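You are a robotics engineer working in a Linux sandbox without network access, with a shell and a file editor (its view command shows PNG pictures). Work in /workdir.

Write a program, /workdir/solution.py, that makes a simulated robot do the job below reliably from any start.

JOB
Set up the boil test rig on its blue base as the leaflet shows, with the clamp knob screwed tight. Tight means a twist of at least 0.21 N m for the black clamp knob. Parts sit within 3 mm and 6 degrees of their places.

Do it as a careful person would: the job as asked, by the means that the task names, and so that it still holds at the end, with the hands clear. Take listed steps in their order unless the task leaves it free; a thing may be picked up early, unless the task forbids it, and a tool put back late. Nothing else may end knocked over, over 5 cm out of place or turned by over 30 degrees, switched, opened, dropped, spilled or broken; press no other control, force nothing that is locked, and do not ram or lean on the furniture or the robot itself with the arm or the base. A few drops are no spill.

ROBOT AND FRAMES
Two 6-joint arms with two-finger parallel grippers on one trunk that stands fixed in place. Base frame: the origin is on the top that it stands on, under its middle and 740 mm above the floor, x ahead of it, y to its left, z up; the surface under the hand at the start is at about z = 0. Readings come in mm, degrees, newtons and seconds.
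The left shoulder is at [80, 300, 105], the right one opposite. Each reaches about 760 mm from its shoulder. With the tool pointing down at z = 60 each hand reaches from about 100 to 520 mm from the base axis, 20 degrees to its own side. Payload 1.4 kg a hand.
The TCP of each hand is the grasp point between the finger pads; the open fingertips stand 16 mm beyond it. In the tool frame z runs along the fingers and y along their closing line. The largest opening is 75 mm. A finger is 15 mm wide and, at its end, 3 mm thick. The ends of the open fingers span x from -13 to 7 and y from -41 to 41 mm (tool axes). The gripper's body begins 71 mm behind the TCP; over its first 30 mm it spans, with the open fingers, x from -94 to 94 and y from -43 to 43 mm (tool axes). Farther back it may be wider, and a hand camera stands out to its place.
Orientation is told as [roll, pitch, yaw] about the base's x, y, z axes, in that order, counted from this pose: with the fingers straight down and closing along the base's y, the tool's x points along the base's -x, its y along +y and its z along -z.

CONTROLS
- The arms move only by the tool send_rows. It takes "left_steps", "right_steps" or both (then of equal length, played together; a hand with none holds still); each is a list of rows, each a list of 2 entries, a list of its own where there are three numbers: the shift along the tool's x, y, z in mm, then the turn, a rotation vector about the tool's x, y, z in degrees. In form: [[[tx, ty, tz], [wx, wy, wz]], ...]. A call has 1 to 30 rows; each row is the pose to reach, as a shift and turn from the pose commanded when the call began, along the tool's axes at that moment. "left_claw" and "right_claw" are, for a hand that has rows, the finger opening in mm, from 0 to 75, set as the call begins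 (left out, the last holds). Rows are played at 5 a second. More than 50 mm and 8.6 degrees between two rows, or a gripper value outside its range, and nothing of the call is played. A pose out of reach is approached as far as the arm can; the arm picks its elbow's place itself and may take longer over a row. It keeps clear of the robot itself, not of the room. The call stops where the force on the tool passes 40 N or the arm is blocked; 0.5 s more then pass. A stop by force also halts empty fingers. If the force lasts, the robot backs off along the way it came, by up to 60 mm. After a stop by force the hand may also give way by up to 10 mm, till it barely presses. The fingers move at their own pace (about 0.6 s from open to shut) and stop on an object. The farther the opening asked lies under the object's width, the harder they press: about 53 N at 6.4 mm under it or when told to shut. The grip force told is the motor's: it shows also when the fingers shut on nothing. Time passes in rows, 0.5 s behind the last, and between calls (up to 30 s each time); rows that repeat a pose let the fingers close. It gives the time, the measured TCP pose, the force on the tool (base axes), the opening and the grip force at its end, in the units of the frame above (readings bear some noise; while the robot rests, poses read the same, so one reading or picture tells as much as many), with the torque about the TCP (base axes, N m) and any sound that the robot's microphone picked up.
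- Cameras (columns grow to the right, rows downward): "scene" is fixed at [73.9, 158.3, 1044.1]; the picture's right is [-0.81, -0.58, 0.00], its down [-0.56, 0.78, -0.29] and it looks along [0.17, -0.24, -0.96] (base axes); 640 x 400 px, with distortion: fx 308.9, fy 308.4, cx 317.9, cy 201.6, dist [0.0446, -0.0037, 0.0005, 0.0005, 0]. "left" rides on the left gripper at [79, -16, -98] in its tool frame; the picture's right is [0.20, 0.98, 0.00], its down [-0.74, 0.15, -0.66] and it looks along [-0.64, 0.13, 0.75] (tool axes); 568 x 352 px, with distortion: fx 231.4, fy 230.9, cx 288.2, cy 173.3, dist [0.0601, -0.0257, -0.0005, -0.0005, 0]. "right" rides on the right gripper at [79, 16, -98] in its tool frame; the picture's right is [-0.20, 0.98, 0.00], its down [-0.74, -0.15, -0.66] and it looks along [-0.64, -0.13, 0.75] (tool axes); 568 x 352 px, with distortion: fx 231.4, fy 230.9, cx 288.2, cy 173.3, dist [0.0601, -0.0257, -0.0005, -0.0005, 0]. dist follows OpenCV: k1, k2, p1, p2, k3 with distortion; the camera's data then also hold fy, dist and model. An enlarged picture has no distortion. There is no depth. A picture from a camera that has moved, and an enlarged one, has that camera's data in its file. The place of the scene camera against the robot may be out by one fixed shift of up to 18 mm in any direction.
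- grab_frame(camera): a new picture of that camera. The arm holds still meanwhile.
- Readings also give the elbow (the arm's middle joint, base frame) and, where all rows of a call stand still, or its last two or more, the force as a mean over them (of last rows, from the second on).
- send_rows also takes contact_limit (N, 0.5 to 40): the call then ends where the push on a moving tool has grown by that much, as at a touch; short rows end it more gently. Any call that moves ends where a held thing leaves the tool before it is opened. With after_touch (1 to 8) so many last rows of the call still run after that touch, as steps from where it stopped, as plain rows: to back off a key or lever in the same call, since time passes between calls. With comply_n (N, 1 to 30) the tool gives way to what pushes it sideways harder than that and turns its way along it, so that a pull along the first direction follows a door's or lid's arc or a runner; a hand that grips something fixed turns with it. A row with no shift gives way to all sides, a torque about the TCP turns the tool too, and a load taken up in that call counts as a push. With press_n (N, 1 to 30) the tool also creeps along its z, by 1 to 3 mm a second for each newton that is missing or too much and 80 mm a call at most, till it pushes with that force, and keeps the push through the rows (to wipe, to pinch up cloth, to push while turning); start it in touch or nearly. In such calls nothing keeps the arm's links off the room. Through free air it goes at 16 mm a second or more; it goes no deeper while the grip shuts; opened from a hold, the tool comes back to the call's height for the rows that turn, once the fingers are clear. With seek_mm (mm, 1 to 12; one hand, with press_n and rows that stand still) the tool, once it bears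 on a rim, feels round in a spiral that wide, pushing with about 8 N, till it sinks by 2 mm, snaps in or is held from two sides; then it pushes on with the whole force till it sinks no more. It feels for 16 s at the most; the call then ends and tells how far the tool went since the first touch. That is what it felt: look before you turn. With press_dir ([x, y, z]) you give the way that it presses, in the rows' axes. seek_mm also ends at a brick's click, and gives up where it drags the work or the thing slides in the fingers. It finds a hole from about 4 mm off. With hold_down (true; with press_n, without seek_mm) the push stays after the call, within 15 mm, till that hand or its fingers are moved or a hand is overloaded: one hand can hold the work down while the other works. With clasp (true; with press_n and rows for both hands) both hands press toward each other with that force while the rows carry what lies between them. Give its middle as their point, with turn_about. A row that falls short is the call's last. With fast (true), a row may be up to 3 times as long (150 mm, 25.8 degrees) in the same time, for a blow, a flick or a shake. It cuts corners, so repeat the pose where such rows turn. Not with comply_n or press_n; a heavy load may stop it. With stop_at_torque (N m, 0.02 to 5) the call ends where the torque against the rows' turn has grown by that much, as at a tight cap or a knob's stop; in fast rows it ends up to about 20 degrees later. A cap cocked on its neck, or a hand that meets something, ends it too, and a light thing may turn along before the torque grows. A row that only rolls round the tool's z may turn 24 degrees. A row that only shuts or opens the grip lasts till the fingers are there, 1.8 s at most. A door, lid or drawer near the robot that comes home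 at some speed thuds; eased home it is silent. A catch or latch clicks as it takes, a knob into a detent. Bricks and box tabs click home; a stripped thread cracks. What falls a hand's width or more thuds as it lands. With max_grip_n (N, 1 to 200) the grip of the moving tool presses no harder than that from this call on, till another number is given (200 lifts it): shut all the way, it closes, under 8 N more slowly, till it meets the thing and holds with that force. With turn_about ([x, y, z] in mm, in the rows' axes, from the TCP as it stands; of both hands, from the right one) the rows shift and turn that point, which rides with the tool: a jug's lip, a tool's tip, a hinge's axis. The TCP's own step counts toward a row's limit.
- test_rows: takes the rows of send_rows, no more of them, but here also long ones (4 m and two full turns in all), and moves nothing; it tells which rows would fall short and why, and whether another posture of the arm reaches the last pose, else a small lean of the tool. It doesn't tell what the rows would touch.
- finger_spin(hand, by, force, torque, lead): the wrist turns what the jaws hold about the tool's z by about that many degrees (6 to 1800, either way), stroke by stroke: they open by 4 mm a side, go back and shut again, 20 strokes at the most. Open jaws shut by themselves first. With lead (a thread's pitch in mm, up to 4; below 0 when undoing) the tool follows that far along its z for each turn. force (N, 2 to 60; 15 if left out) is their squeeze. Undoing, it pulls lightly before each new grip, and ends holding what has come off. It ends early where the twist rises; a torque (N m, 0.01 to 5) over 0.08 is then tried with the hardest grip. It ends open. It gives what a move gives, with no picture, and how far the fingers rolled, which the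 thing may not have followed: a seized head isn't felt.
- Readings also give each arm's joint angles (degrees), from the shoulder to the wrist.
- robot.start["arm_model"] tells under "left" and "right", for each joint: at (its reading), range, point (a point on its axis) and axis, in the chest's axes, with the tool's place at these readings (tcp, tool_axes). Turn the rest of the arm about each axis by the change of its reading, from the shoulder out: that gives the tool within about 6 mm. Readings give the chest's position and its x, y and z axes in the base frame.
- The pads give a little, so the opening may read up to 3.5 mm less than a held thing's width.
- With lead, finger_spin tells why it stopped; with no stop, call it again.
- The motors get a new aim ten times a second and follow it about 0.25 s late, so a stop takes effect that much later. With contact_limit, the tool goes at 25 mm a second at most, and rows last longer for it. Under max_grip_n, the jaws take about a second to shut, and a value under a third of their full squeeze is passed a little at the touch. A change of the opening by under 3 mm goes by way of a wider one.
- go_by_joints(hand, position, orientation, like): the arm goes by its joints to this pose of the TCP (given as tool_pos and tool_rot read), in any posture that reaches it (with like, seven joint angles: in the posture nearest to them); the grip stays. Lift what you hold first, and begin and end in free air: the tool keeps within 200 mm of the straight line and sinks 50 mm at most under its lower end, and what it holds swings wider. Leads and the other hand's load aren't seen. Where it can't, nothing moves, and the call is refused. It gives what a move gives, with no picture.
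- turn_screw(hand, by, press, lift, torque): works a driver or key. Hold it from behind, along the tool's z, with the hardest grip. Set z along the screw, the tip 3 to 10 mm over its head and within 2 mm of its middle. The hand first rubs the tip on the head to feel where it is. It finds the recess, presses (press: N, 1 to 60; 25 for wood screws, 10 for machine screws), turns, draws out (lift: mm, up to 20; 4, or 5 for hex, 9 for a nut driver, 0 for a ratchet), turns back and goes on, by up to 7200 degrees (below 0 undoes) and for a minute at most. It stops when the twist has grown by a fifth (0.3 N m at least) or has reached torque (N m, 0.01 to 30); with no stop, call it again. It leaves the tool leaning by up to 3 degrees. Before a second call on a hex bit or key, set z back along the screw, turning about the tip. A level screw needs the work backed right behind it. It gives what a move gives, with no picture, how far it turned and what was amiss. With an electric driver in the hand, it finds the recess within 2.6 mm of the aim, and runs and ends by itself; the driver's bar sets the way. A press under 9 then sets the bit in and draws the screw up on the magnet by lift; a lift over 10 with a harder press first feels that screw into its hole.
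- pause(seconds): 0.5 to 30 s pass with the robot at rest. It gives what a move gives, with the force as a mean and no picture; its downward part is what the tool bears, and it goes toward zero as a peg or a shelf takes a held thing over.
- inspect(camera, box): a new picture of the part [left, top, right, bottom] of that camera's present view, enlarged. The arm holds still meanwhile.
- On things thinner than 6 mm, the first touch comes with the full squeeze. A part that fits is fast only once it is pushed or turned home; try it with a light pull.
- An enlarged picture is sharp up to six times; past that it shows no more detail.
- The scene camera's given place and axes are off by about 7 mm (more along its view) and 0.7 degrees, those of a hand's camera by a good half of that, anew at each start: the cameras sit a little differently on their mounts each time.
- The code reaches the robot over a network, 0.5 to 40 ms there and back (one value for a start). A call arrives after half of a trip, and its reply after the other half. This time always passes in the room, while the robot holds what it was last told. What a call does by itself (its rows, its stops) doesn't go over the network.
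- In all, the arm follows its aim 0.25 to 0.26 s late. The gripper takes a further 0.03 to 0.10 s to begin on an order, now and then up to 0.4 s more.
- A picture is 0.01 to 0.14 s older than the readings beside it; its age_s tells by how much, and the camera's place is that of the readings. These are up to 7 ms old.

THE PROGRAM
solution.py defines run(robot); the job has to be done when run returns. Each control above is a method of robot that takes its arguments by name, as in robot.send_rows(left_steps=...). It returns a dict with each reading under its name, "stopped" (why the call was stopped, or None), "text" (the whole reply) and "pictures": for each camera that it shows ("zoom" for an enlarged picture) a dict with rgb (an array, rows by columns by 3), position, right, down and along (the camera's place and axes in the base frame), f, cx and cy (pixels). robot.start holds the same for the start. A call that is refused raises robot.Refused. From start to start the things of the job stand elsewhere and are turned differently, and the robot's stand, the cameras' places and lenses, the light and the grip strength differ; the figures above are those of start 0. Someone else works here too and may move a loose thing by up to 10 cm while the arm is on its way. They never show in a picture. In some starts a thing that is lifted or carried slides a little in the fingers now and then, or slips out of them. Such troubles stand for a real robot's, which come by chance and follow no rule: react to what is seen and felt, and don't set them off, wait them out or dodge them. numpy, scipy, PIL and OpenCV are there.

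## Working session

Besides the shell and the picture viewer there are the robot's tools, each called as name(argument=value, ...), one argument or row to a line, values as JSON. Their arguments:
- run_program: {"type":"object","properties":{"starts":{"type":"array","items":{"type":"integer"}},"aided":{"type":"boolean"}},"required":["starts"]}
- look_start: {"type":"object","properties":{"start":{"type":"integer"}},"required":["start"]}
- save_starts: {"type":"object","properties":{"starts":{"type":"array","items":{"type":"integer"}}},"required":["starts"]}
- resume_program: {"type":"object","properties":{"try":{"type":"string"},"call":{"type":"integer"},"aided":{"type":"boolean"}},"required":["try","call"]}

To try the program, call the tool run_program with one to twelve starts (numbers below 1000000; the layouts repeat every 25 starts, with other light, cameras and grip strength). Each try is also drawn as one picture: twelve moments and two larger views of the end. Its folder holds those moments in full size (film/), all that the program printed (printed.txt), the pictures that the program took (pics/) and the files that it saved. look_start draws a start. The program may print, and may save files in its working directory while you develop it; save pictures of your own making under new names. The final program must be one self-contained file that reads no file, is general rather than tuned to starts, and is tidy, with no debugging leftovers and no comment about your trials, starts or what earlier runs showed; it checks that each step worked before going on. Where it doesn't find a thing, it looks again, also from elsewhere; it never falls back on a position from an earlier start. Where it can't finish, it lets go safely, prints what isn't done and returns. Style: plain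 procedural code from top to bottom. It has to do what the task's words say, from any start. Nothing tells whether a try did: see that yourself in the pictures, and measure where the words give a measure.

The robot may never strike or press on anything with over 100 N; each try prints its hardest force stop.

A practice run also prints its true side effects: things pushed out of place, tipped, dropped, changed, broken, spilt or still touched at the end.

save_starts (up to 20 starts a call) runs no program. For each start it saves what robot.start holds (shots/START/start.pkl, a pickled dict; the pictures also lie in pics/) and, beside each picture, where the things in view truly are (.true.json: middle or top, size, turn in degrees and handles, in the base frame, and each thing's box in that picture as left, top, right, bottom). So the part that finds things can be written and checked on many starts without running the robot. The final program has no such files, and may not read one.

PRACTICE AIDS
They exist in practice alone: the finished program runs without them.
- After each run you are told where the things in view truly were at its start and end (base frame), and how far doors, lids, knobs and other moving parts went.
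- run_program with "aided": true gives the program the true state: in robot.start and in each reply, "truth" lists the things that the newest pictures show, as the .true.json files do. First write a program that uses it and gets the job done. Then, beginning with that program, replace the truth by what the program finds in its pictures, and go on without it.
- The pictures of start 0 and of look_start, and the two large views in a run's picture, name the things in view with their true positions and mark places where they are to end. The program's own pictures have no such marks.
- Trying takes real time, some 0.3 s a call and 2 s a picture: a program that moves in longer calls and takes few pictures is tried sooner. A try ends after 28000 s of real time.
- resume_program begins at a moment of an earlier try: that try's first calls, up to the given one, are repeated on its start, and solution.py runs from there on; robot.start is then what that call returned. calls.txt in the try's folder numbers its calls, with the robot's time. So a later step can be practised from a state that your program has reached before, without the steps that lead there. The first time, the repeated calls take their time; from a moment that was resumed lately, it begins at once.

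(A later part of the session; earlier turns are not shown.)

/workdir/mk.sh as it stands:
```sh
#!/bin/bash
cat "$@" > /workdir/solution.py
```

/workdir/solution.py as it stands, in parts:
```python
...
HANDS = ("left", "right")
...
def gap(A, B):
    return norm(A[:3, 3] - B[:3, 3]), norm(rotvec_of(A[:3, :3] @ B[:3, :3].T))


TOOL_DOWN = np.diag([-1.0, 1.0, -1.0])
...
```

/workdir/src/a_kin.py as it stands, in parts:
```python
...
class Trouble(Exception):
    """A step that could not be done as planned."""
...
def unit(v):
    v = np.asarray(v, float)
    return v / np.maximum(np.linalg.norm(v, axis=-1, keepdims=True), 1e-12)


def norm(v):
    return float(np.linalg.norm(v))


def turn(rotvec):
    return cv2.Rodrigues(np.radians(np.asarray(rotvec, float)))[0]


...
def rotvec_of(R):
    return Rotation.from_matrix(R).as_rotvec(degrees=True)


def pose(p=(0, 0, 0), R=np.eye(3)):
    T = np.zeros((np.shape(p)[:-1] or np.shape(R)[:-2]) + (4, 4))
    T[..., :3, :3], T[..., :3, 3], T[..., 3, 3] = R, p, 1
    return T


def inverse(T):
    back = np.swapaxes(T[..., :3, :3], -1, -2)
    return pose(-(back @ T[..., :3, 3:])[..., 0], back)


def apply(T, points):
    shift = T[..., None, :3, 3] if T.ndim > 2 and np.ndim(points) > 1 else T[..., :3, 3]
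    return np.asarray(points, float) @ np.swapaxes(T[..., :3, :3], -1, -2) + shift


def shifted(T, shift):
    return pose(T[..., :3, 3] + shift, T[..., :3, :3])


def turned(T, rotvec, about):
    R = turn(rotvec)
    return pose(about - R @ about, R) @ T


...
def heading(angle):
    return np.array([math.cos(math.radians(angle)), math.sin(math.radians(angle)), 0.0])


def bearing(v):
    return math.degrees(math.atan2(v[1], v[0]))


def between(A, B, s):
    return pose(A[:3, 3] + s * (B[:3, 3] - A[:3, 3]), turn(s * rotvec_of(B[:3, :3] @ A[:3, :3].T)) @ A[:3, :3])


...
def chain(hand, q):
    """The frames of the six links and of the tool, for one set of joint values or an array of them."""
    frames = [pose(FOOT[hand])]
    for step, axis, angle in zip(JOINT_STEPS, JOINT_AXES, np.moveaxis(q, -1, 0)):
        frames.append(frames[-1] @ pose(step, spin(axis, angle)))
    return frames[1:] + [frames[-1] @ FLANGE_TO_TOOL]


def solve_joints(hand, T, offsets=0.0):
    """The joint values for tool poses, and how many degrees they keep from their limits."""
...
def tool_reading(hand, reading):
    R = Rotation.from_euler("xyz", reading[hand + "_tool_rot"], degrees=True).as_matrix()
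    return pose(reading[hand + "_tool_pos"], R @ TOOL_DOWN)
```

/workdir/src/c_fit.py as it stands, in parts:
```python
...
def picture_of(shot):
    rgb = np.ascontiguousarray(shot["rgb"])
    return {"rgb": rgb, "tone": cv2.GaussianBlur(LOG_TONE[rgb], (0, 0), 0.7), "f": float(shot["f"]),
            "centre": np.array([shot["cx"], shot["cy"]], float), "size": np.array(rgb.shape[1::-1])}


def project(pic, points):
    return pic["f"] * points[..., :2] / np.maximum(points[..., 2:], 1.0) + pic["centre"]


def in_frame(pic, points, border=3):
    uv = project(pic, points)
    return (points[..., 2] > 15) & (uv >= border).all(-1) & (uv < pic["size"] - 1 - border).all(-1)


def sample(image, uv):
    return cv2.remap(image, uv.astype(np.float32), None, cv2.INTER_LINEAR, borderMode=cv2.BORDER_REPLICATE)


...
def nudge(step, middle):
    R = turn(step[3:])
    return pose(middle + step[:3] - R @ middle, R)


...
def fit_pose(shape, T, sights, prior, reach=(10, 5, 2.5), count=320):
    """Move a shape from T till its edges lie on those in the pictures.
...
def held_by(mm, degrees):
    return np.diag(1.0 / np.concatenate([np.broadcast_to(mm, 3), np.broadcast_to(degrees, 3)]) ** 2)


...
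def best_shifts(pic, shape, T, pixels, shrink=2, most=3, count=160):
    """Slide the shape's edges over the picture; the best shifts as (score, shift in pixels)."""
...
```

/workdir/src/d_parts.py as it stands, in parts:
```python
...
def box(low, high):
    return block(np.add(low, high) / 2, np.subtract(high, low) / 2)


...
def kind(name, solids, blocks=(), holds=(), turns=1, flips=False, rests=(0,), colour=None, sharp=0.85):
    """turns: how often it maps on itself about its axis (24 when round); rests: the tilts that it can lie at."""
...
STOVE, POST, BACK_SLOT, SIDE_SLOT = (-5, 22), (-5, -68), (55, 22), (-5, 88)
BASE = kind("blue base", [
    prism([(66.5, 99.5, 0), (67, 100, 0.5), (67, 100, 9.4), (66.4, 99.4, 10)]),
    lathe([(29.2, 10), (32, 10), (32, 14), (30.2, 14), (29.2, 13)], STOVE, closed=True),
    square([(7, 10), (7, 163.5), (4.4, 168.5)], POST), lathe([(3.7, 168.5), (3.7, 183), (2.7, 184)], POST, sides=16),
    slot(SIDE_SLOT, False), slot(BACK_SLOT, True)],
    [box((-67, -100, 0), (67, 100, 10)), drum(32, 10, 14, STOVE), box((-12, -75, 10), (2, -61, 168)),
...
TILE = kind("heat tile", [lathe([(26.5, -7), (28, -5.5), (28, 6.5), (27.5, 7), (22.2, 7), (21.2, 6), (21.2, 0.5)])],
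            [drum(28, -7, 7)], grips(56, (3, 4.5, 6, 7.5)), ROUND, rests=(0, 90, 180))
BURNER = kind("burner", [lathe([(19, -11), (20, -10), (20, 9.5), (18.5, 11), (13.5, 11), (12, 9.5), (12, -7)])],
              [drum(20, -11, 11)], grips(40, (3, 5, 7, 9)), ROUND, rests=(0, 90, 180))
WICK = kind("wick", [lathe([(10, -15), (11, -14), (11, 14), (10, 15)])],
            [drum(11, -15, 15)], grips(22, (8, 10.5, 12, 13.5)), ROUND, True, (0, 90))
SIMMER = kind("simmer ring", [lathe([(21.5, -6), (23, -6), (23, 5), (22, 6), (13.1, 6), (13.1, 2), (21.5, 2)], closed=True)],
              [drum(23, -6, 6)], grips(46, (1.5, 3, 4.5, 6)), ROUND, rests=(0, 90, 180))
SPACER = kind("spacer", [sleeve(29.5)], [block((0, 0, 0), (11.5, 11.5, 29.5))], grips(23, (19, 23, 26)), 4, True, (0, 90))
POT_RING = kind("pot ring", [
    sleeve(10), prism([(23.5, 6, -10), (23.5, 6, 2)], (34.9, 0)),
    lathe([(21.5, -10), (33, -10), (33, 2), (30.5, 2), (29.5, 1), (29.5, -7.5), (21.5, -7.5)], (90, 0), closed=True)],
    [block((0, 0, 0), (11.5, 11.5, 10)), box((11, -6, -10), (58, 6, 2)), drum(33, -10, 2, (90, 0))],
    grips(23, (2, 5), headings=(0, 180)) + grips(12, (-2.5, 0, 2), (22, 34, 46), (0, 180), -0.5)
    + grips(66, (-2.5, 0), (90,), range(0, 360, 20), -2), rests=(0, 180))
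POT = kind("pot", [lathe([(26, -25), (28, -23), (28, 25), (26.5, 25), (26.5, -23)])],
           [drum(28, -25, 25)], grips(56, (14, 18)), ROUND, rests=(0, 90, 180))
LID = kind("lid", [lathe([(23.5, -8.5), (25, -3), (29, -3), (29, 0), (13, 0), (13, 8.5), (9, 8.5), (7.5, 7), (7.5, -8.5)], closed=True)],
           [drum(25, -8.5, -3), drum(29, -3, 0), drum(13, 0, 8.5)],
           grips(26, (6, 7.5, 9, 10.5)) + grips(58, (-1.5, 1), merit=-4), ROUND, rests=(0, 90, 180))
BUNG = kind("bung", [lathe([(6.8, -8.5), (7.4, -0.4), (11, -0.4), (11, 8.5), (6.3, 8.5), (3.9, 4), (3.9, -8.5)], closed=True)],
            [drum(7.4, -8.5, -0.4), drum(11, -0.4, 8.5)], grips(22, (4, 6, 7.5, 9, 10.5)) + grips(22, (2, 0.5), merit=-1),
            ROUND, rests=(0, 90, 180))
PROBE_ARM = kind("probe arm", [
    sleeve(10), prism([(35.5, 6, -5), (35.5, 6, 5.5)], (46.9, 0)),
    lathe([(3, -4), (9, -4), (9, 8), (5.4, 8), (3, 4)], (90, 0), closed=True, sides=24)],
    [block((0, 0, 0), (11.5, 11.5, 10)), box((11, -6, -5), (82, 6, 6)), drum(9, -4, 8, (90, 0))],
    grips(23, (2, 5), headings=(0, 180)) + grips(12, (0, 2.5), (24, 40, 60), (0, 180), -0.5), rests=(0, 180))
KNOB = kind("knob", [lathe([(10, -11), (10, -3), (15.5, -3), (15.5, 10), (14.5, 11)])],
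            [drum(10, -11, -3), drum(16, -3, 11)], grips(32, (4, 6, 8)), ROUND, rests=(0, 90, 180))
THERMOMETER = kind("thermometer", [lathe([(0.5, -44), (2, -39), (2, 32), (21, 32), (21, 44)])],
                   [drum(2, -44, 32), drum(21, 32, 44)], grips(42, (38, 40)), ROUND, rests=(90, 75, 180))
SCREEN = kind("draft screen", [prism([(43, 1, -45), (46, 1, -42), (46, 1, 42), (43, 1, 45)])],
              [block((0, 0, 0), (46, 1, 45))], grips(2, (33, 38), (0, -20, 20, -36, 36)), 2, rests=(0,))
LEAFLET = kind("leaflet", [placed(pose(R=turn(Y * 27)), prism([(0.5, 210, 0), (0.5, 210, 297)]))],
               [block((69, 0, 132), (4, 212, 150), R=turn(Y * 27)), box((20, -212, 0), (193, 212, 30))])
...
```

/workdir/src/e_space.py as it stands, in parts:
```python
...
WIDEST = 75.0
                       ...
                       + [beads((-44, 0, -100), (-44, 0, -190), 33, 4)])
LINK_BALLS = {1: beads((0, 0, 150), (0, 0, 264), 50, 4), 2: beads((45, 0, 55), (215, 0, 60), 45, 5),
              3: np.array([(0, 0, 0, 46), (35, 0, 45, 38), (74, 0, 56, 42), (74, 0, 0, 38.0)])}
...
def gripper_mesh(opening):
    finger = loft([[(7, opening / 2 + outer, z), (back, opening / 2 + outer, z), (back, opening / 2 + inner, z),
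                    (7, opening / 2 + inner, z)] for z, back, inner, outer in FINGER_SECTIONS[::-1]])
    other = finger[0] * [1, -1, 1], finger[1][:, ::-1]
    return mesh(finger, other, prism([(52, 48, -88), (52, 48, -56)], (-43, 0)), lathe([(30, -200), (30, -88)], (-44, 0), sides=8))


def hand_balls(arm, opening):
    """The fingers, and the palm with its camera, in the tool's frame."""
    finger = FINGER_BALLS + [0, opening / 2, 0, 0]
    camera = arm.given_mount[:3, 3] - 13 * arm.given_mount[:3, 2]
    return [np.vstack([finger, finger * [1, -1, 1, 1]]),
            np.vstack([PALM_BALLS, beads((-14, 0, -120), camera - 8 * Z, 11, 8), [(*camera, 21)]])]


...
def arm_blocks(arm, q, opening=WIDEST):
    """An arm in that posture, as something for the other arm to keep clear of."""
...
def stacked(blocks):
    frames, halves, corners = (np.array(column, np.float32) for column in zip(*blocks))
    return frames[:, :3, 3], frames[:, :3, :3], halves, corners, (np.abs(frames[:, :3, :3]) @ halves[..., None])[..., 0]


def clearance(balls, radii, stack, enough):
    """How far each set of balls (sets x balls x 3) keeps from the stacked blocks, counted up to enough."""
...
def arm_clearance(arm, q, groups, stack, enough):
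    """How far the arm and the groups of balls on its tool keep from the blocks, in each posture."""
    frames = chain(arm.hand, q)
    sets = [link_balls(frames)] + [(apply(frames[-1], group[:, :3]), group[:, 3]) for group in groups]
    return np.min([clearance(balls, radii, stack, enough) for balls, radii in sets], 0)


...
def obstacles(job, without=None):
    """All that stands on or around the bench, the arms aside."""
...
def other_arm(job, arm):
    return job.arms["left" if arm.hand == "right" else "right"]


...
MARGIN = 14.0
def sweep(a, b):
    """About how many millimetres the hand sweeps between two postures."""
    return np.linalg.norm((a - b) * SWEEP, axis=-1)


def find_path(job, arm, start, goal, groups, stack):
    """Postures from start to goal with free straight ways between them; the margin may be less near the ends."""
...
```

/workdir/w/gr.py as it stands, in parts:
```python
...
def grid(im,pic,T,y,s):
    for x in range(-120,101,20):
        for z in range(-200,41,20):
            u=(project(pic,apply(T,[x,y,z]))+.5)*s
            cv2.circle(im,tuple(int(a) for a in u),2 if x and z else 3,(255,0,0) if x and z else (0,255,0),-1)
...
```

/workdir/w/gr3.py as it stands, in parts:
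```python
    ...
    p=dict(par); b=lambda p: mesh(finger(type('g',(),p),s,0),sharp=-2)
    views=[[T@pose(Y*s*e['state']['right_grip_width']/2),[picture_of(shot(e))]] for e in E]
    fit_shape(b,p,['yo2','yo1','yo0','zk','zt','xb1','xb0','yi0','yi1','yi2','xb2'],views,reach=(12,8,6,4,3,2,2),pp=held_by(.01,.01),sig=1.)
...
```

View /workdir/w/a.png

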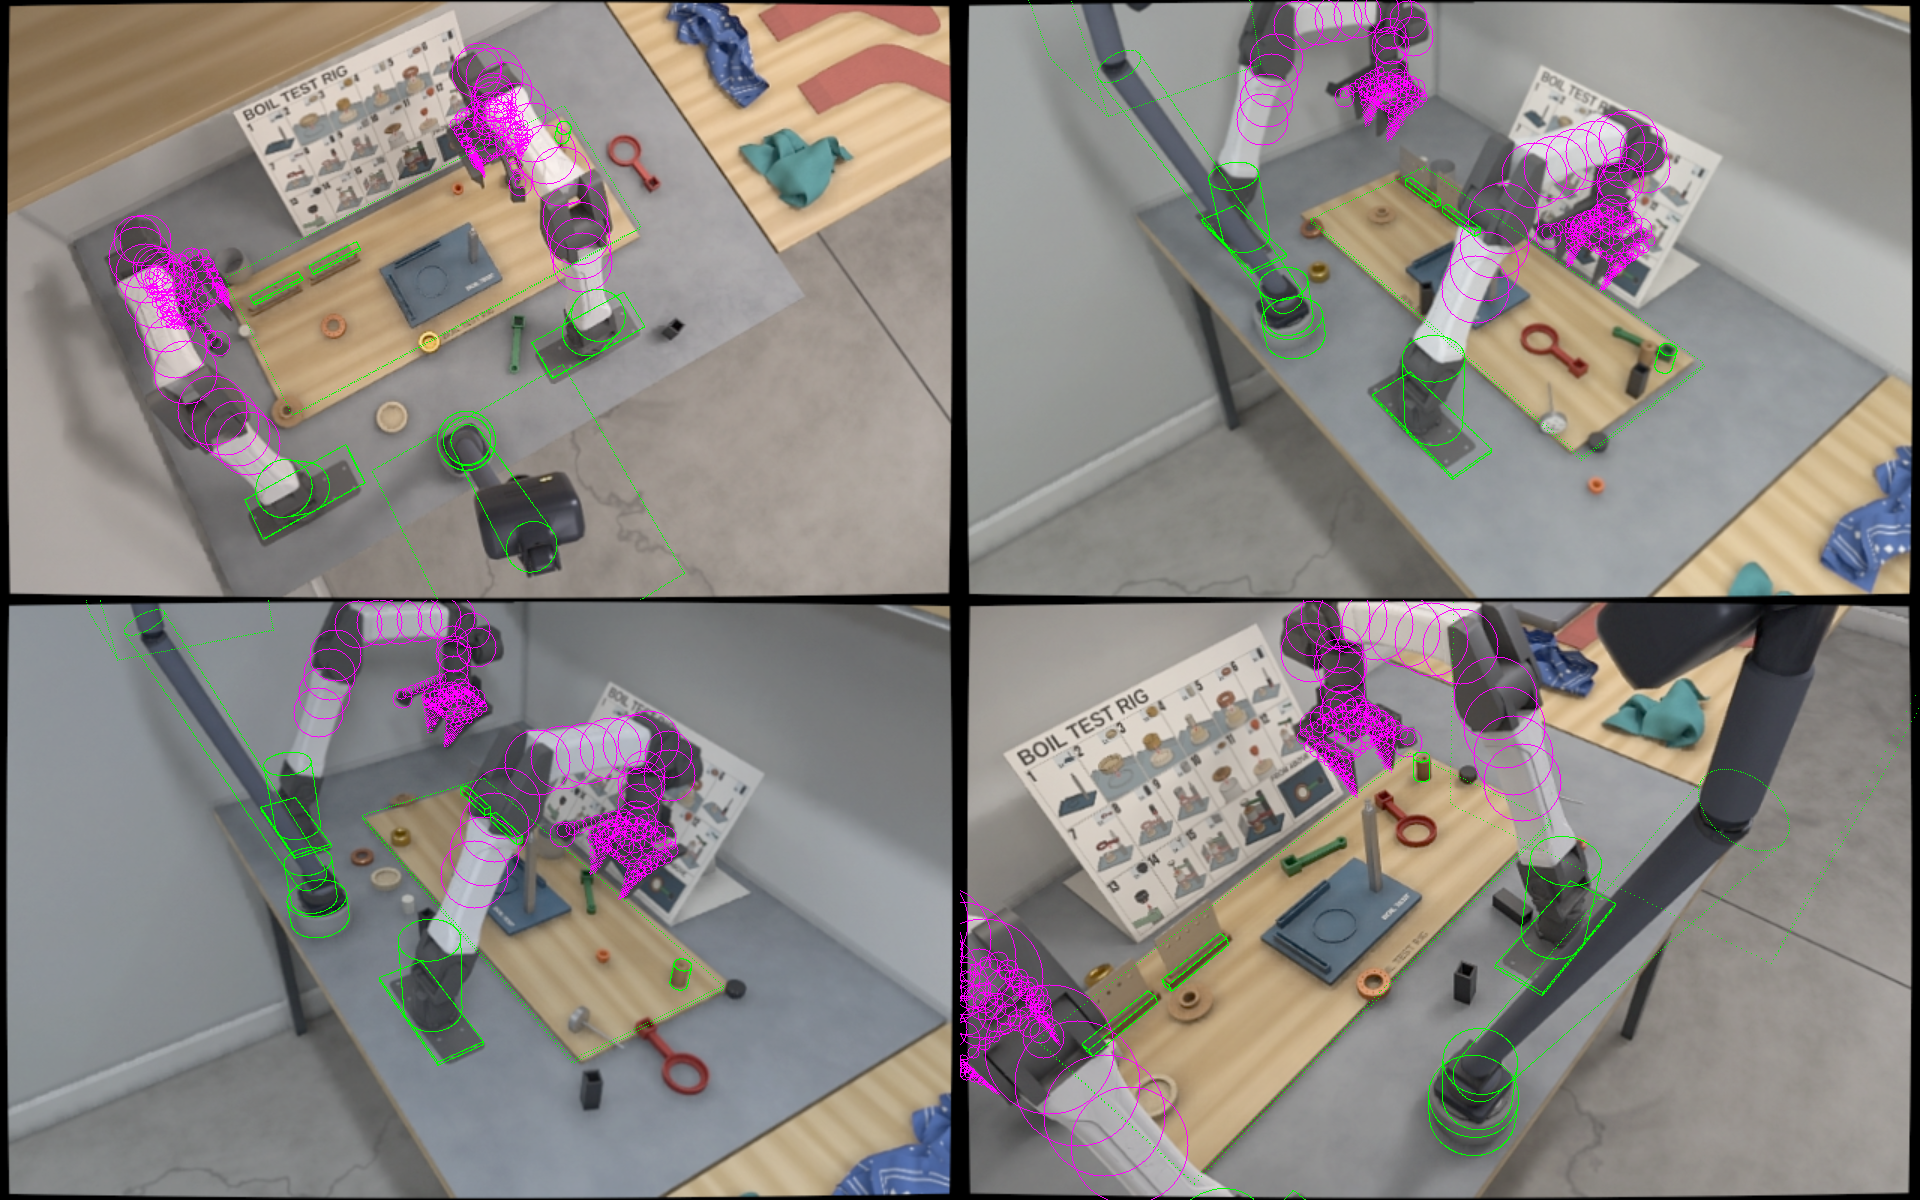

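```bash
cd /workdir; sed -i 's/2: beads((45, 0, 55), (215, 0, 60), 45, 5)/2: beads((5, 0, 50), (215, 0, 60), 47, 6)/' src/e_space.py
cat > src/f_motion.py <<'EOF'


# ---------------------------------------------------------------- moving the arms
# The readings are off by what calibration finds: six joint offsets, the sag of two wrist joints, a shift of
# the foot and the camera's seat. Plans are made in true poses and turned into read ones to be played.

OFFSETS, SAG, FOOT_SHIFT, CAMERA_SEAT = slice(0, 6), slice(6, 8), slice(8, 11), slice(11, 17)
USUAL_ERROR = np.array([0.0] * 6 + [0.5, 0.9] + [0.0] * 9)
ERROR_SPREAD = np.array([2.5] * 6 + [0.4, 0.6] + [1.2] * 3 + [4.0] * 3 + [0.45] * 3)
OVER_LOOSE_PARTS = box((-2000, -2000, -500), (2000, 2000, 62))
NARROW = 10.0


def joint_errors(error, q):
    pitch, yaw = np.radians(q[..., 1:4].sum(-1)), np.radians(q[..., 4])
    sag = np.zeros(q.shape)
    sag[..., 3:5] = error[SAG] * np.stack([(0.98 + 0.62 * np.cos(yaw)) * np.cos(pitch), -0.62 * np.sin(pitch) * np.sin(yaw)], -1)
    return error[OFFSETS] + sag


def true_tool(arm, error, q):
    return shifted(chain(arm.hand, q + joint_errors(error, q))[-1], error[FOOT_SHIFT])


def read_joints(job, arm):
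    return solve_joints(arm.hand, tool_reading(arm.hand, job.reading))[0]


def tool_pose(job, arm):
    return true_tool(arm, arm.error, read_joints(job, arm))


def reach(arm, T):
    return solve_joints(arm.hand, shifted(T, -arm.error[FOOT_SHIFT]), arm.error[OFFSETS])


def posture(job, arm):
    q = read_joints(job, arm)
    return q + joint_errors(arm.error, q)


def as_read(arm, q):
    return chain(arm.hand, q - joint_errors(arm.error, q - joint_errors(arm.error, q)))[-1]


def opening_of(job, arm):
    return job.reading[arm.hand + "_grip_width"]


def play(job, arm, aims, claw=None, **options):
    """Send the tool through the aims; tells whether it got through without a stop."""
    if claw is not None:
        options[arm.hand + "_claw"] = float(np.clip(claw, 0, WIDEST))
    for first in range(0, len(aims), 30):
        part = np.array(aims[first:first + 30])
        rows = [[step[:3, 3].tolist(), rotvec_of(step[:3, :3]).tolist()] for step in inverse(arm.aim) @ part]
        job.reading = job.robot.send_rows(**{arm.hand + "_steps": rows}, **options)
        arm.aim = tool_reading(arm.hand, job.reading) if job.reading["stopped"] else part[-1]
        if job.reading["stopped"]:
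            return False
    return True


def paced(poses, mm, degrees):
    """Pick rows from a fine run of poses, starting and ending gently."""
    turns = np.linalg.norm(rotvec_of(poses[1:, :3, :3] @ np.swapaxes(poses[:-1, :3, :3], 1, 2)), axis=1)
    cost = np.cumsum(np.maximum(np.linalg.norm(np.diff(poses[:, :3, 3], axis=0), axis=1) / mm, turns / degrees))
    shares = np.cumsum([0.45] + [1.0] * math.ceil(cost[-1] - 0.8) + [0.35])
    picks = np.minimum(np.searchsorted(cost, shares / shares[-1] * cost[-1]) + 1, len(poses) - 1)
    return [*poses[picks[:-1]], poses[-1]]


def tool_groups(arm, opening):
    """The balls that ride on the tool, with those of what it holds."""
    load = [np.column_stack([apply(arm.hold, arm.load.kind.skin), np.full(len(arm.load.kind.skin), 3.0)])] if arm.load else []
    return hand_balls(arm, opening) + load


def transit_stack(job, arm):
    other = other_arm(job, arm)
    return stacked([OVER_LOOSE_PARTS] + obstacles(job) + arm_blocks(other, posture(job, other), opening_of(job, other)))


def travel(job, arm, goal, claw=None):
    """Go to a posture through free air, above all that may lie loose."""
    start = posture(job, arm)
    groups = tool_groups(arm, max(opening_of(job, arm), claw or 0))
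    route = find_path(job, arm, start, goal, groups, transit_stack(job, arm))
    fine = np.vstack([np.linspace(a, b, 3 + int(sweep(a, b) / 2)) for a, b in zip(route, route[1:])])
    aims = paced(as_read(arm, fine), *((32, 6.5) if arm.load else (42, 7.4)))
    done = play(job, arm, aims + aims[-1:], claw)
    now = tool_reading(arm.hand, job.reading)
    arm.aim = between(arm.aim, now, 0.3)
    if not done or gap(now, aims[-1])[0] > 25:
        raise Trouble(f"the {arm.hand} arm was stopped on its way: {job.reading['stopped']}")


def go_home(job, arm):
    if sweep(posture(job, arm), arm.home) > 40:
        travel(job, arm, arm.home)


def glide_aim(job, arm, end, step, rest=0, **options):
    count = max(1, math.ceil(max(np.divide(gap(arm.aim, end), (step, min(step / 2.5, 7))))))
    return play(job, arm, [between(arm.aim, end, (k + 1) / count) for k in range(count)] + [end] * rest, **options)


def shift_by(job, arm, shift, step=20.0, **options):
    """Move the tool by a true shift without turning it."""
    now = tool_pose(job, arm)
    a, b = as_read(arm, reach(arm, np.array([now, shifted(now, shift)]))[0])
    return glide_aim(job, arm, pose(arm.aim[:3, 3] + b[:3, 3] - a[:3, 3], b[:3, :3] @ a[:3, :3].T @ arm.aim[:3, :3]), step, **options)


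def steer(job, arm, T, step=20.0, **options):
    """Move the tool straight to a true pose, keeping the lead that the aim has over it."""
    a, b = tool_reading(arm.hand, job.reading), as_read(arm, reach(arm, T)[0])
    return glide_aim(job, arm, pose(arm.aim[:3, 3] + b[:3, 3] - a[:3, 3], b[:3, :3] @ a[:3, :3].T @ arm.aim[:3, :3]), step, **options)
EOF
cat > src/g_view.py <<'EOF'


# ---------------------------------------------------------------- taking pictures

def camera_pose(arm, error, q):
    return true_tool(arm, error, q) @ arm.given_mount @ nudge(error[CAMERA_SEAT], np.zeros(3))


def look(job, arm, points=None):
    """A picture from this hand's camera, enlarged to the points if any are given."""
    q, size = read_joints(job, arm), arm.lens["size"]
    C = camera_pose(arm, arm.error, q)
    middle, half = size / 2, size / 2
    if points is not None:
        flat = (project(arm.lens, apply(inverse(C), points)) - arm.lens["centre"]).clip(-size, size) / arm.lens["f"]
        uv = flat * (1 + arm.bulge * (flat ** 2).sum(1, keepdims=True).clip(0, 0.6)) * arm.lens["f"] + arm.lens["centre"]
        half = np.clip((np.ptp(uv, axis=0) / size).max(), 1 / 5.5, 1) * size / 2
        middle = np.clip((uv.min(0) + uv.max(0)) / 2, half, size - half)
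    frame = [int(round(v)) for v in (*(middle - half), *(middle + half))]
    pic = picture_of(job.robot.inspect(camera=arm.hand, box=frame)["pictures"]["zoom"])
    grippers = [(gripper_mesh(opening_of(job, a)), tool_pose(job, a)) for a in job.arms.values()]
    return {**pic, "pose": C, "joints": q, "arm": arm, "grippers": grippers}


def corners_around(centre, half):
    return np.array(centre) + np.array(half) * [(x, y, z) for x in (-1, 1) for y in (-1, 1) for z in (-1, 1)]


def outlooks(arm, dice):
    """A stock of postures that hold the camera over the bench, with the camera's pose in each."""
    q = dice.uniform((-115, -70, -60, -10, -72, -110), (115, 75, 75, 81, 72, 110), (60000, 6))
    T = np.vstack([chain(arm.hand, part)[-1] for part in np.split(q, 6)])
    C = T @ arm.given_mount
    keep = (T[:, 2, 3] > 95) & (C[:, 2, 3] > 110) & (C[:, 2, 3] < 530) & (C[:, 2, 2] < 0.15) & (C[:, 0, 3] > 20) & (T[:, 0, 3] < 640)
    return q[keep], C[keep].astype(np.float32)


def in_the_open(lens, points):
    """Which points lie in the picture and clear of the nearly shut fingers?"""
    u, v = np.moveaxis(project(lens, points) - lens["centre"], -1, 0) / lens["f"]
    return in_frame(lens, points, 14) & ((v < -0.2) | (np.abs(u) > 0.3 + 0.75 * v))


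def sight_share(eye, points, stack):
    """The share of the points that no block hides from the eye."""
    ways = eye - points
    steps = np.arange(14, np.linalg.norm(ways, axis=1).min() - 40, 9.0)
    return np.mean(clearance(points[:, None] + steps[:, None] * unit(ways)[:, None], np.full(len(steps), 3.0), stack, 1.0) > 0)


def best_views(job, arms, points, liking, without=None, keep_off=(), margin=MARGIN, checks=40):
    """Free postures that show the points, as (arm, posture), best first; liking rates postures and eyes."""
    rated = []
    for arm in arms:
        q, C = arm.outlooks
        shown = in_the_open(arm.lens, (points - C[:, None, :3, 3]) @ C[:, :3, :3]).mean(1)
        score = 6 * shown + liking(arm, q, C[:, :3, 3]) - sweep(q, posture(job, arm)) / 1500
        best = np.argsort(-score)[:600]
        other = other_arm(job, arm)
        rest = arm_blocks(other, other.home if len(arms) > 1 else posture(job, other), opening_of(job, other)) + list(keep_off)
        room = arm_clearance(arm, q[best], hand_balls(arm, NARROW), stacked([OVER_LOOSE_PARTS] + obstacles(job) + rest), margin)
        for k in best[room >= margin][:checks]:
            stack = stacked(obstacles(job, without) + rest + arm_blocks(arm, q[k])[4:])
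            rated.append((score[k] + 6 * (sight_share(C[k, :3, 3], points, stack) - 1), arm, q[k]))
    return [(arm, q) for _, arm, q in sorted(rated, key=lambda entry: -entry[0])]


def take_view(job, views, clear_other=True):
    """Go to the first of the views that there is a way to; gives the arm."""
    for arm, q in views[:4]:
        try:
            if clear_other:
                go_home(job, other_arm(job, arm))
            if sweep(q, posture(job, arm)) > 20:
                travel(job, arm, q, NARROW)
            return arm
        except Trouble:
            continue
    raise Trouble("no place to look from")


def elevation(ways):
    return np.degrees(np.arcsin(unit(ways)[..., 2]))


def ground_view(pic, z, xs, ys):
    """The picture's tones laid on a level grid, and where it shows that grid."""
    spots = apply(inverse(pic["pose"]), np.stack([*np.meshgrid(xs, ys, indexing="ij"), np.full((len(xs), len(ys)), z)], -1))
    return sample(pic["tone"], project(pic, spots)), in_frame(pic, spots, 1)


def sight_of(job, pic, *without):
    """What fit_pose needs of a picture: also the things that may stand in the way."""
    blockers = [(t.kind.shape, t.pose) for t in job.things if t.pose is not None and not any(t is w for w in without)]
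    return pic, pic["pose"], blockers + pic["grippers"]


def slid(pic, T, middle, pixels):
    """The pose swung about the camera so that its middle moves by these pixels."""
    seen = apply(inverse(pic["pose"]) @ T, middle)
    swing = np.degrees(np.cross(unit(seen), unit(seen + np.append(pixels, 0) * seen[2] / pic["f"])))
    return turned(T, pic["pose"][:3, :3] @ swing, pic["pose"][:3, 3])


# ---------------------------------------------------------------- the blue base and calibration

BASE_TOP = 9.0


def fit_base(pic, T, pixels):
    """The blue base's pose near T as this picture shows it, with the share of edges found and their information."""
    sights = [(pic, pic["pose"], pic["grippers"])]
    shifts = best_shifts(pic, BASE.shape, inverse(pic["pose"]) @ T, pixels, 3 if pixels > 50 else 2, 2)
    fits = [fit_pose(BASE.shape, slid(pic, T, BASE.middle, shift), sights, held_by(15, 4), (14, 8, 4, 2.5), 500) for _, shift in shifts]
    return max(fits, key=lambda fit: fit[1], default=(T, 0.0, None))


def spot_base(pic):
    """Look for a blue plate of the right size on a ground of another colour; gives its pose or None."""
    xs, ys = np.arange(40, 700, 6.0), np.arange(-620, 620, 6.0)
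    tone, shown = ground_view(pic, BASE_TOP + 10, xs, ys)
    blue = np.where(shown, tone[..., 2] - tone[..., 0], np.median((tone[..., 2] - tone[..., 0])[shown])).astype(np.float32)
    u, v = np.mgrid[-25:26, -25:26] * 6.0
    guesses = []
    for yaw in range(0, 180, 12):
        c, s = heading(yaw)[:2]
        out = np.maximum(np.abs(c * u + s * v) - 67, np.abs(c * v - s * u) - 100)
        inside, around = out < 0, (out > 0) & (out < 28)
        score = cv2.filter2D(blue, -1, (inside / inside.sum() - around / around.sum()).astype(np.float32))
        i, j = np.unravel_index(score.argmax(), score.shape)
        guesses.append((score[i, j], xs[i], ys[j], yaw))
    fits = [fit_base(pic, pose((x, y, BASE_TOP), turn(Z * (yaw + flip))), 14)
            for _, x, y, yaw in sorted(guesses)[-2:] for flip in (0, 180)]
    T = max(fits, key=lambda fit: fit[1])[0]
    return T if max(fit[1] for fit in fits) > 0.5 else None


def add_sighting(job, pic, T, told):
    """Keep where a picture showed the base, and work out anew the arms' errors and the base's place."""
    doubt = np.linalg.inv(told + held_by(20, 5)) + np.diag([0.45] * 3 + [0.1] * 3) ** 2
    pic["arm"].sightings.append((pic["joints"], inverse(pic["pose"]) @ T, np.linalg.cholesky(np.linalg.inv(doubt)).T))
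    arms = [arm for arm in job.arms.values() if arm.sightings]
    data = [[np.array(column) for column in zip(*arm.sightings)] for arm in arms]

    def misses(x):
        base, out = pose((*x[:2], BASE_TOP), turn(Z * x[2])), []
        for arm, error, (q, seen, weight) in zip(arms, x[3:].reshape(len(arms), -1), data):
            off = inverse(camera_pose(arm, error, q) @ seen) @ base
            miss = np.hstack([apply(off, BASE.middle) - BASE.middle, rotvec_of(off[:, :3, :3])])
            out += [(weight @ miss[..., None]).ravel(), (error - USUAL_ERROR) / ERROR_SPREAD]
        return np.concatenate(out)

    start = np.concatenate([job.base.pose[:2, 3], [bearing(job.base.pose[:3, 0])], *(arm.error for arm in arms)])
    x = least_squares(misses, start, loss="soft_l1", f_scale=2.5, x_scale="jac", ftol=1e-4, max_nfev=15).x
    job.base.pose = pose((*x[:2], BASE_TOP), turn(Z * x[2]))
    for arm, error in zip(arms, x[3:].reshape(len(arms), -1)):
        arm.error = error


def find_base(job):
    """Look over the bench from high up, from one place after another, till the blue base shows."""
    for x, y in ((320, 0), (320, 250), (320, -250), (200, 0), (450, 0)):
        middle = np.array([x, y, 0.0])

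        def liking(arm, q, eyes):
            lowest = np.minimum(eyes[:, 2], chain(arm.hand, q)[-1][:, 2, 3])
            return elevation(eyes - middle) / 30 - (lowest < 320) * 9 - (eyes[:, 0] > 330) * 9

        arm = take_view(job, best_views(job, list(job.arms.values()), corners_around(middle, (130, 280, 0)), liking, margin=40))
        T = spot_base(look(job, arm))
        if T is not None:
            job.base.pose = pose((*T[:2, 3], BASE_TOP), turn(Z * bearing(T[:3, 0])))
            return arm
    raise Trouble("the blue base was not found")


def calibrate(job, arm, wanted=7):
    """See the base from postures as unlike as can be, first from safely high up."""
    for _ in range(2 * wanted):
        known = len(arm.sightings)
        if known >= wanted:
            return
        points = apply(job.base.pose, [(x, y, 5) for x in (-75, 75) for y in (-108, 108)] + [(*POST, 100), (*POST, 180)])

        def liking(_, q, eyes):
            ways, tips = eyes - points[:4].mean(0), chain(arm.hand, q)[-1][:, :3, 3]
            fresh = np.min([np.linalg.norm((q - seen) / (25, 25, 25, 25, 35, 70), axis=1) for seen in arm.visited] or [0], 0)
            risky = (tips[:, 2] < (300 if known < 2 else 170)) | (tips[:, 0] > job.base.pose[0, 3] + 110)
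            return np.minimum(fresh, 3) * 0.6 - np.abs(np.linalg.norm(ways, axis=1) - 330) / 250 - (elevation(ways) < 32) * 3 - risky * 9

        take_view(job, best_views(job, [arm], points, liking, job.base, margin=40 if known < 2 else 22, checks=6))
        arm.visited.append(posture(job, arm))
        pic = look(job, arm, None if known == 0 else points.mean(0) + 1.15 * (points - points.mean(0)))
        T, share, told = fit_base(pic, job.base.pose, pic["f"] * (0.22 if known < 2 else 0.05))
        if share > 0.5:
            add_sighting(job, pic, T, told)
    if len(arm.sightings) < 4:
        raise Trouble(f"the {arm.hand} camera could not be calibrated")


def new_job(robot):
    dice = np.random.default_rng(0)
    arms = {}
    for hand, side in zip(HANDS, (1, -1)):
        shot, aim = robot.start["pictures"][hand], tool_reading(hand, robot.start)
        C = pose(shot["position"], Rotation.from_matrix(np.column_stack([shot["right"], shot["down"], shot["along"]])).as_matrix())
        arms[hand] = Record(hand=hand, aim=aim, given_mount=inverse(aim) @ C, error=USUAL_ERROR.copy(), sightings=[], visited=[],
                            lens={key: picture_of(shot)[key] for key in ("f", "centre", "size")}, bulge=shot["dist"][0],
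                            home=np.array([side * 12.0, -48, 22, 70, 0, 0]), load=None, hold=None)
        arms[hand].outlooks = outlooks(arms[hand], dice)
    things = [Record(kind=kind, pose=None, held=False, seated=False) for kind in [BASE, LEAFLET] + PARTS]
    return Record(robot=robot, reading=robot.start, arms=arms, dice=dice, things=things, base=things[0], leaflet=things[1], parts=things[2:])


def raise_hands(job):
    """Lean each arm back from where it stands, which lifts its hand, and then fold it."""
    for arm in job.arms.values():
        q = posture(job, arm)
        play(job, arm, paced(as_read(arm, np.linspace(q, q - [0, 22, 0, 0, 0, 0], 80)), 40, 7))
        go_home(job, arm)
EOF
cat >> src/d_parts.py <<'EOF'

PARTS = [TILE, BURNER, WICK, SIMMER, SPACER, POT_RING, SPACER, POT, LID, BUNG, PROBE_ARM, KNOB, THERMOMETER, SCREEN, SCREEN]
EOF
cat > exp/log.py <<'EOF'

# ---- development logging (not part of the final program)
import pickle, time, traceback, os
np.set_printoptions(precision=2,suppress=True,linewidth=200)
LOG=[]
def keep(tag,**kw): LOG.append(dict(tag=tag,**kw))
def pack(pic):
    p={k:v for k,v in pic.items() if k in('f','centre','size','pose','joints')}
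    p['jpg']=cv2.imencode('.jpg',pic['rgb'],[cv2.IMWRITE_JPEG_QUALITY,97,cv2.IMWRITE_JPEG_SAMPLING_FACTOR,cv2.IMWRITE_JPEG_SAMPLING_FACTOR_444])[1]; p['hand']=pic['arm'].hand
    return p
def state(job):
    return dict(time=job.reading['time'],things=[(t.kind.name,t.pose,t.held,t.seated) for t in job.things],
      arms={h:dict(error=a.error,given_mount=a.given_mount,tool=tool_pose(job,a),opening=opening_of(job,a),hold=a.hold,aim=a.aim,load=a.load and job.things.index(a.load)) for h,a in job.arms.items()})
_look=look
def look(job,arm,*a,**k):
    import sys
    p=_look(job,arm,*a,**k); keep('pic',by=sys._getframe(1).f_code.co_name,pic=pack(p),state=state(job)); p['n']=len(LOG)-1; return p
def save(): pickle.dump(LOG,open('log.pkl','wb'))
EOF
cat > exp/e4.py <<'EOF'
def run(robot):
    try: run2(robot)
    finally: save()
def run2(robot):
    t0=time.process_time(); job=new_job(robot); raise_hands(job)
    arm=find_base(job); print('base',job.base.pose[:3,3],job.reading['time'])
    for a in (arm,other_arm(job,arm)):
        calibrate(job,a); print(a.hand,len(a.visited),a.error)
    print('base',job.base.pose[:3,3],bearing(job.base.pose[:3,0]),job.reading['time'],time.process_time()-t0)
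    keep('cal',s={h:a.sightings for h,a in job.arms.items()},state=state(job))
    job.leaflet.pose=shifted(job.base.pose,[195,-25,-9])
    y0=job.base.pose[1,3]
    for j,y in enumerate(y0+np.array([-470,-235,0,235,470])):
        for x in (90,295,500)[::1 if j%2 else -1]:
            c=np.array([x,y,15.])
            pts=c+[(a,b,0) for a in(-100,0,100) for b in(-115,0,115)]
            pts=pts[clearance(pts[:,None],[0.],stacked(obstacles(job)),5)>0]
            def liking(arm,q,eyes): return np.minimum(elevation(eyes-c),78)/12-np.abs(np.linalg.norm(eyes-c,axis=1)-420)/120
            arm=take_view(job,best_views(job,list(job.arms.values()),pts,liking,checks=12))
            p=look(job,arm,corners_around(c,(125,140,15))); e=p['pose'][:3,3]-c; print(arm.hand[0],int(elevation(e)),int(norm(e)),int(p['f']),end='; ')
    print(job.reading['time'],time.process_time()-t0)
EOF
./mk.sh src/[a-g]_*.py exp/log.py exp/e4.py
cat >> w/dev.py <<'EOF'
def unpack(e):
    p=e['pic']; pic=picture_of(dict(rgb=cv2.imdecode(p['jpg'],1),f=p['f'],cx=p['centre'][0],cy=p['centre'][1]))
    pic.update(pose=p['pose'],joints=p['joints'],hand=p['hand'],grippers=[(gripper_mesh(a['opening']),a['tool']) for a in e['state']['arms'].values()])
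    return pic
class Fake:
    """kinematic stand-in"""
    def __init__(s,n):
        s.start=pickle.load(open(f'/workdir/shots/{n}/start.pkl','rb')); s.r={k:v for k,v in s.start.items() if k!='pictures'}; s.calls=0
    def send_rows(s,**k):
        for h in HANDS:
            if h+'_steps' in k:
                T0=tool_reading(h,s.r); prev=T0; assert len(k[h+'_steps'])<=30
                for t,w in k[h+'_steps']:
                    T=T0@pose(t,turn(w)); g=gap(prev,T); assert g[0]<50 and g[1]<8.6,g; prev=T
                s.r=dict(s.r); s.r[h+'_tool_pos']=T[:3,3]; s.r[h+'_tool_rot']=Rotation.from_matrix(T[:3,:3]@TOOL_DOWN).as_euler('xyz',degrees=True)
                if h+'_claw' in k: s.r[h+'_grip_width']=k[h+'_claw']
                s.r['time']+=0.2*len(k[h+'_steps'])+.55
        s.r['stopped']=None; return s.r
    def inspect(s,camera,box): return {'pictures':{'zoom':s.start['pictures'][camera]}}
EOF
cd w; cat > t.py <<'EOF'
from dev import *
exec(open('../exp/log.py').read()); exec(open('../exp/e4.py').read())
spot_base=lambda pic: pose([314,80,9])
fit_base=lambda pic,T,px:(T,.9,held_by(.3,.1))
import cProfile
cProfile.run('run2(Fake(8))','/tmp/p'); import pstats; pstats.Stats('/tmp/p').sort_stats('cumtime').print_stats(14)
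EOF
python3 t.py 2>&1 | cut -c1-400
```

```text
Traceback (most recent call last):
  File "/workdir/w/t.py", line 6, in <module>
    cProfile.run('run2(Fake(8))','/tmp/p'); import pstats; pstats.Stats('/tmp/p').sort_stats('cumtime').print_stats(14)
    ~~~~~~~~~~~~^^^^^^^^^^^^^^^^^^^^^^^^^^
  File "<string>", line 1, in <module>
  File "<string>", line 6, in run2
  File "/workdir/src/g_view.py", line 174, in find_base
    raise Trouble("the blue base was not found")
dev.Trouble: the blue base was not found
```

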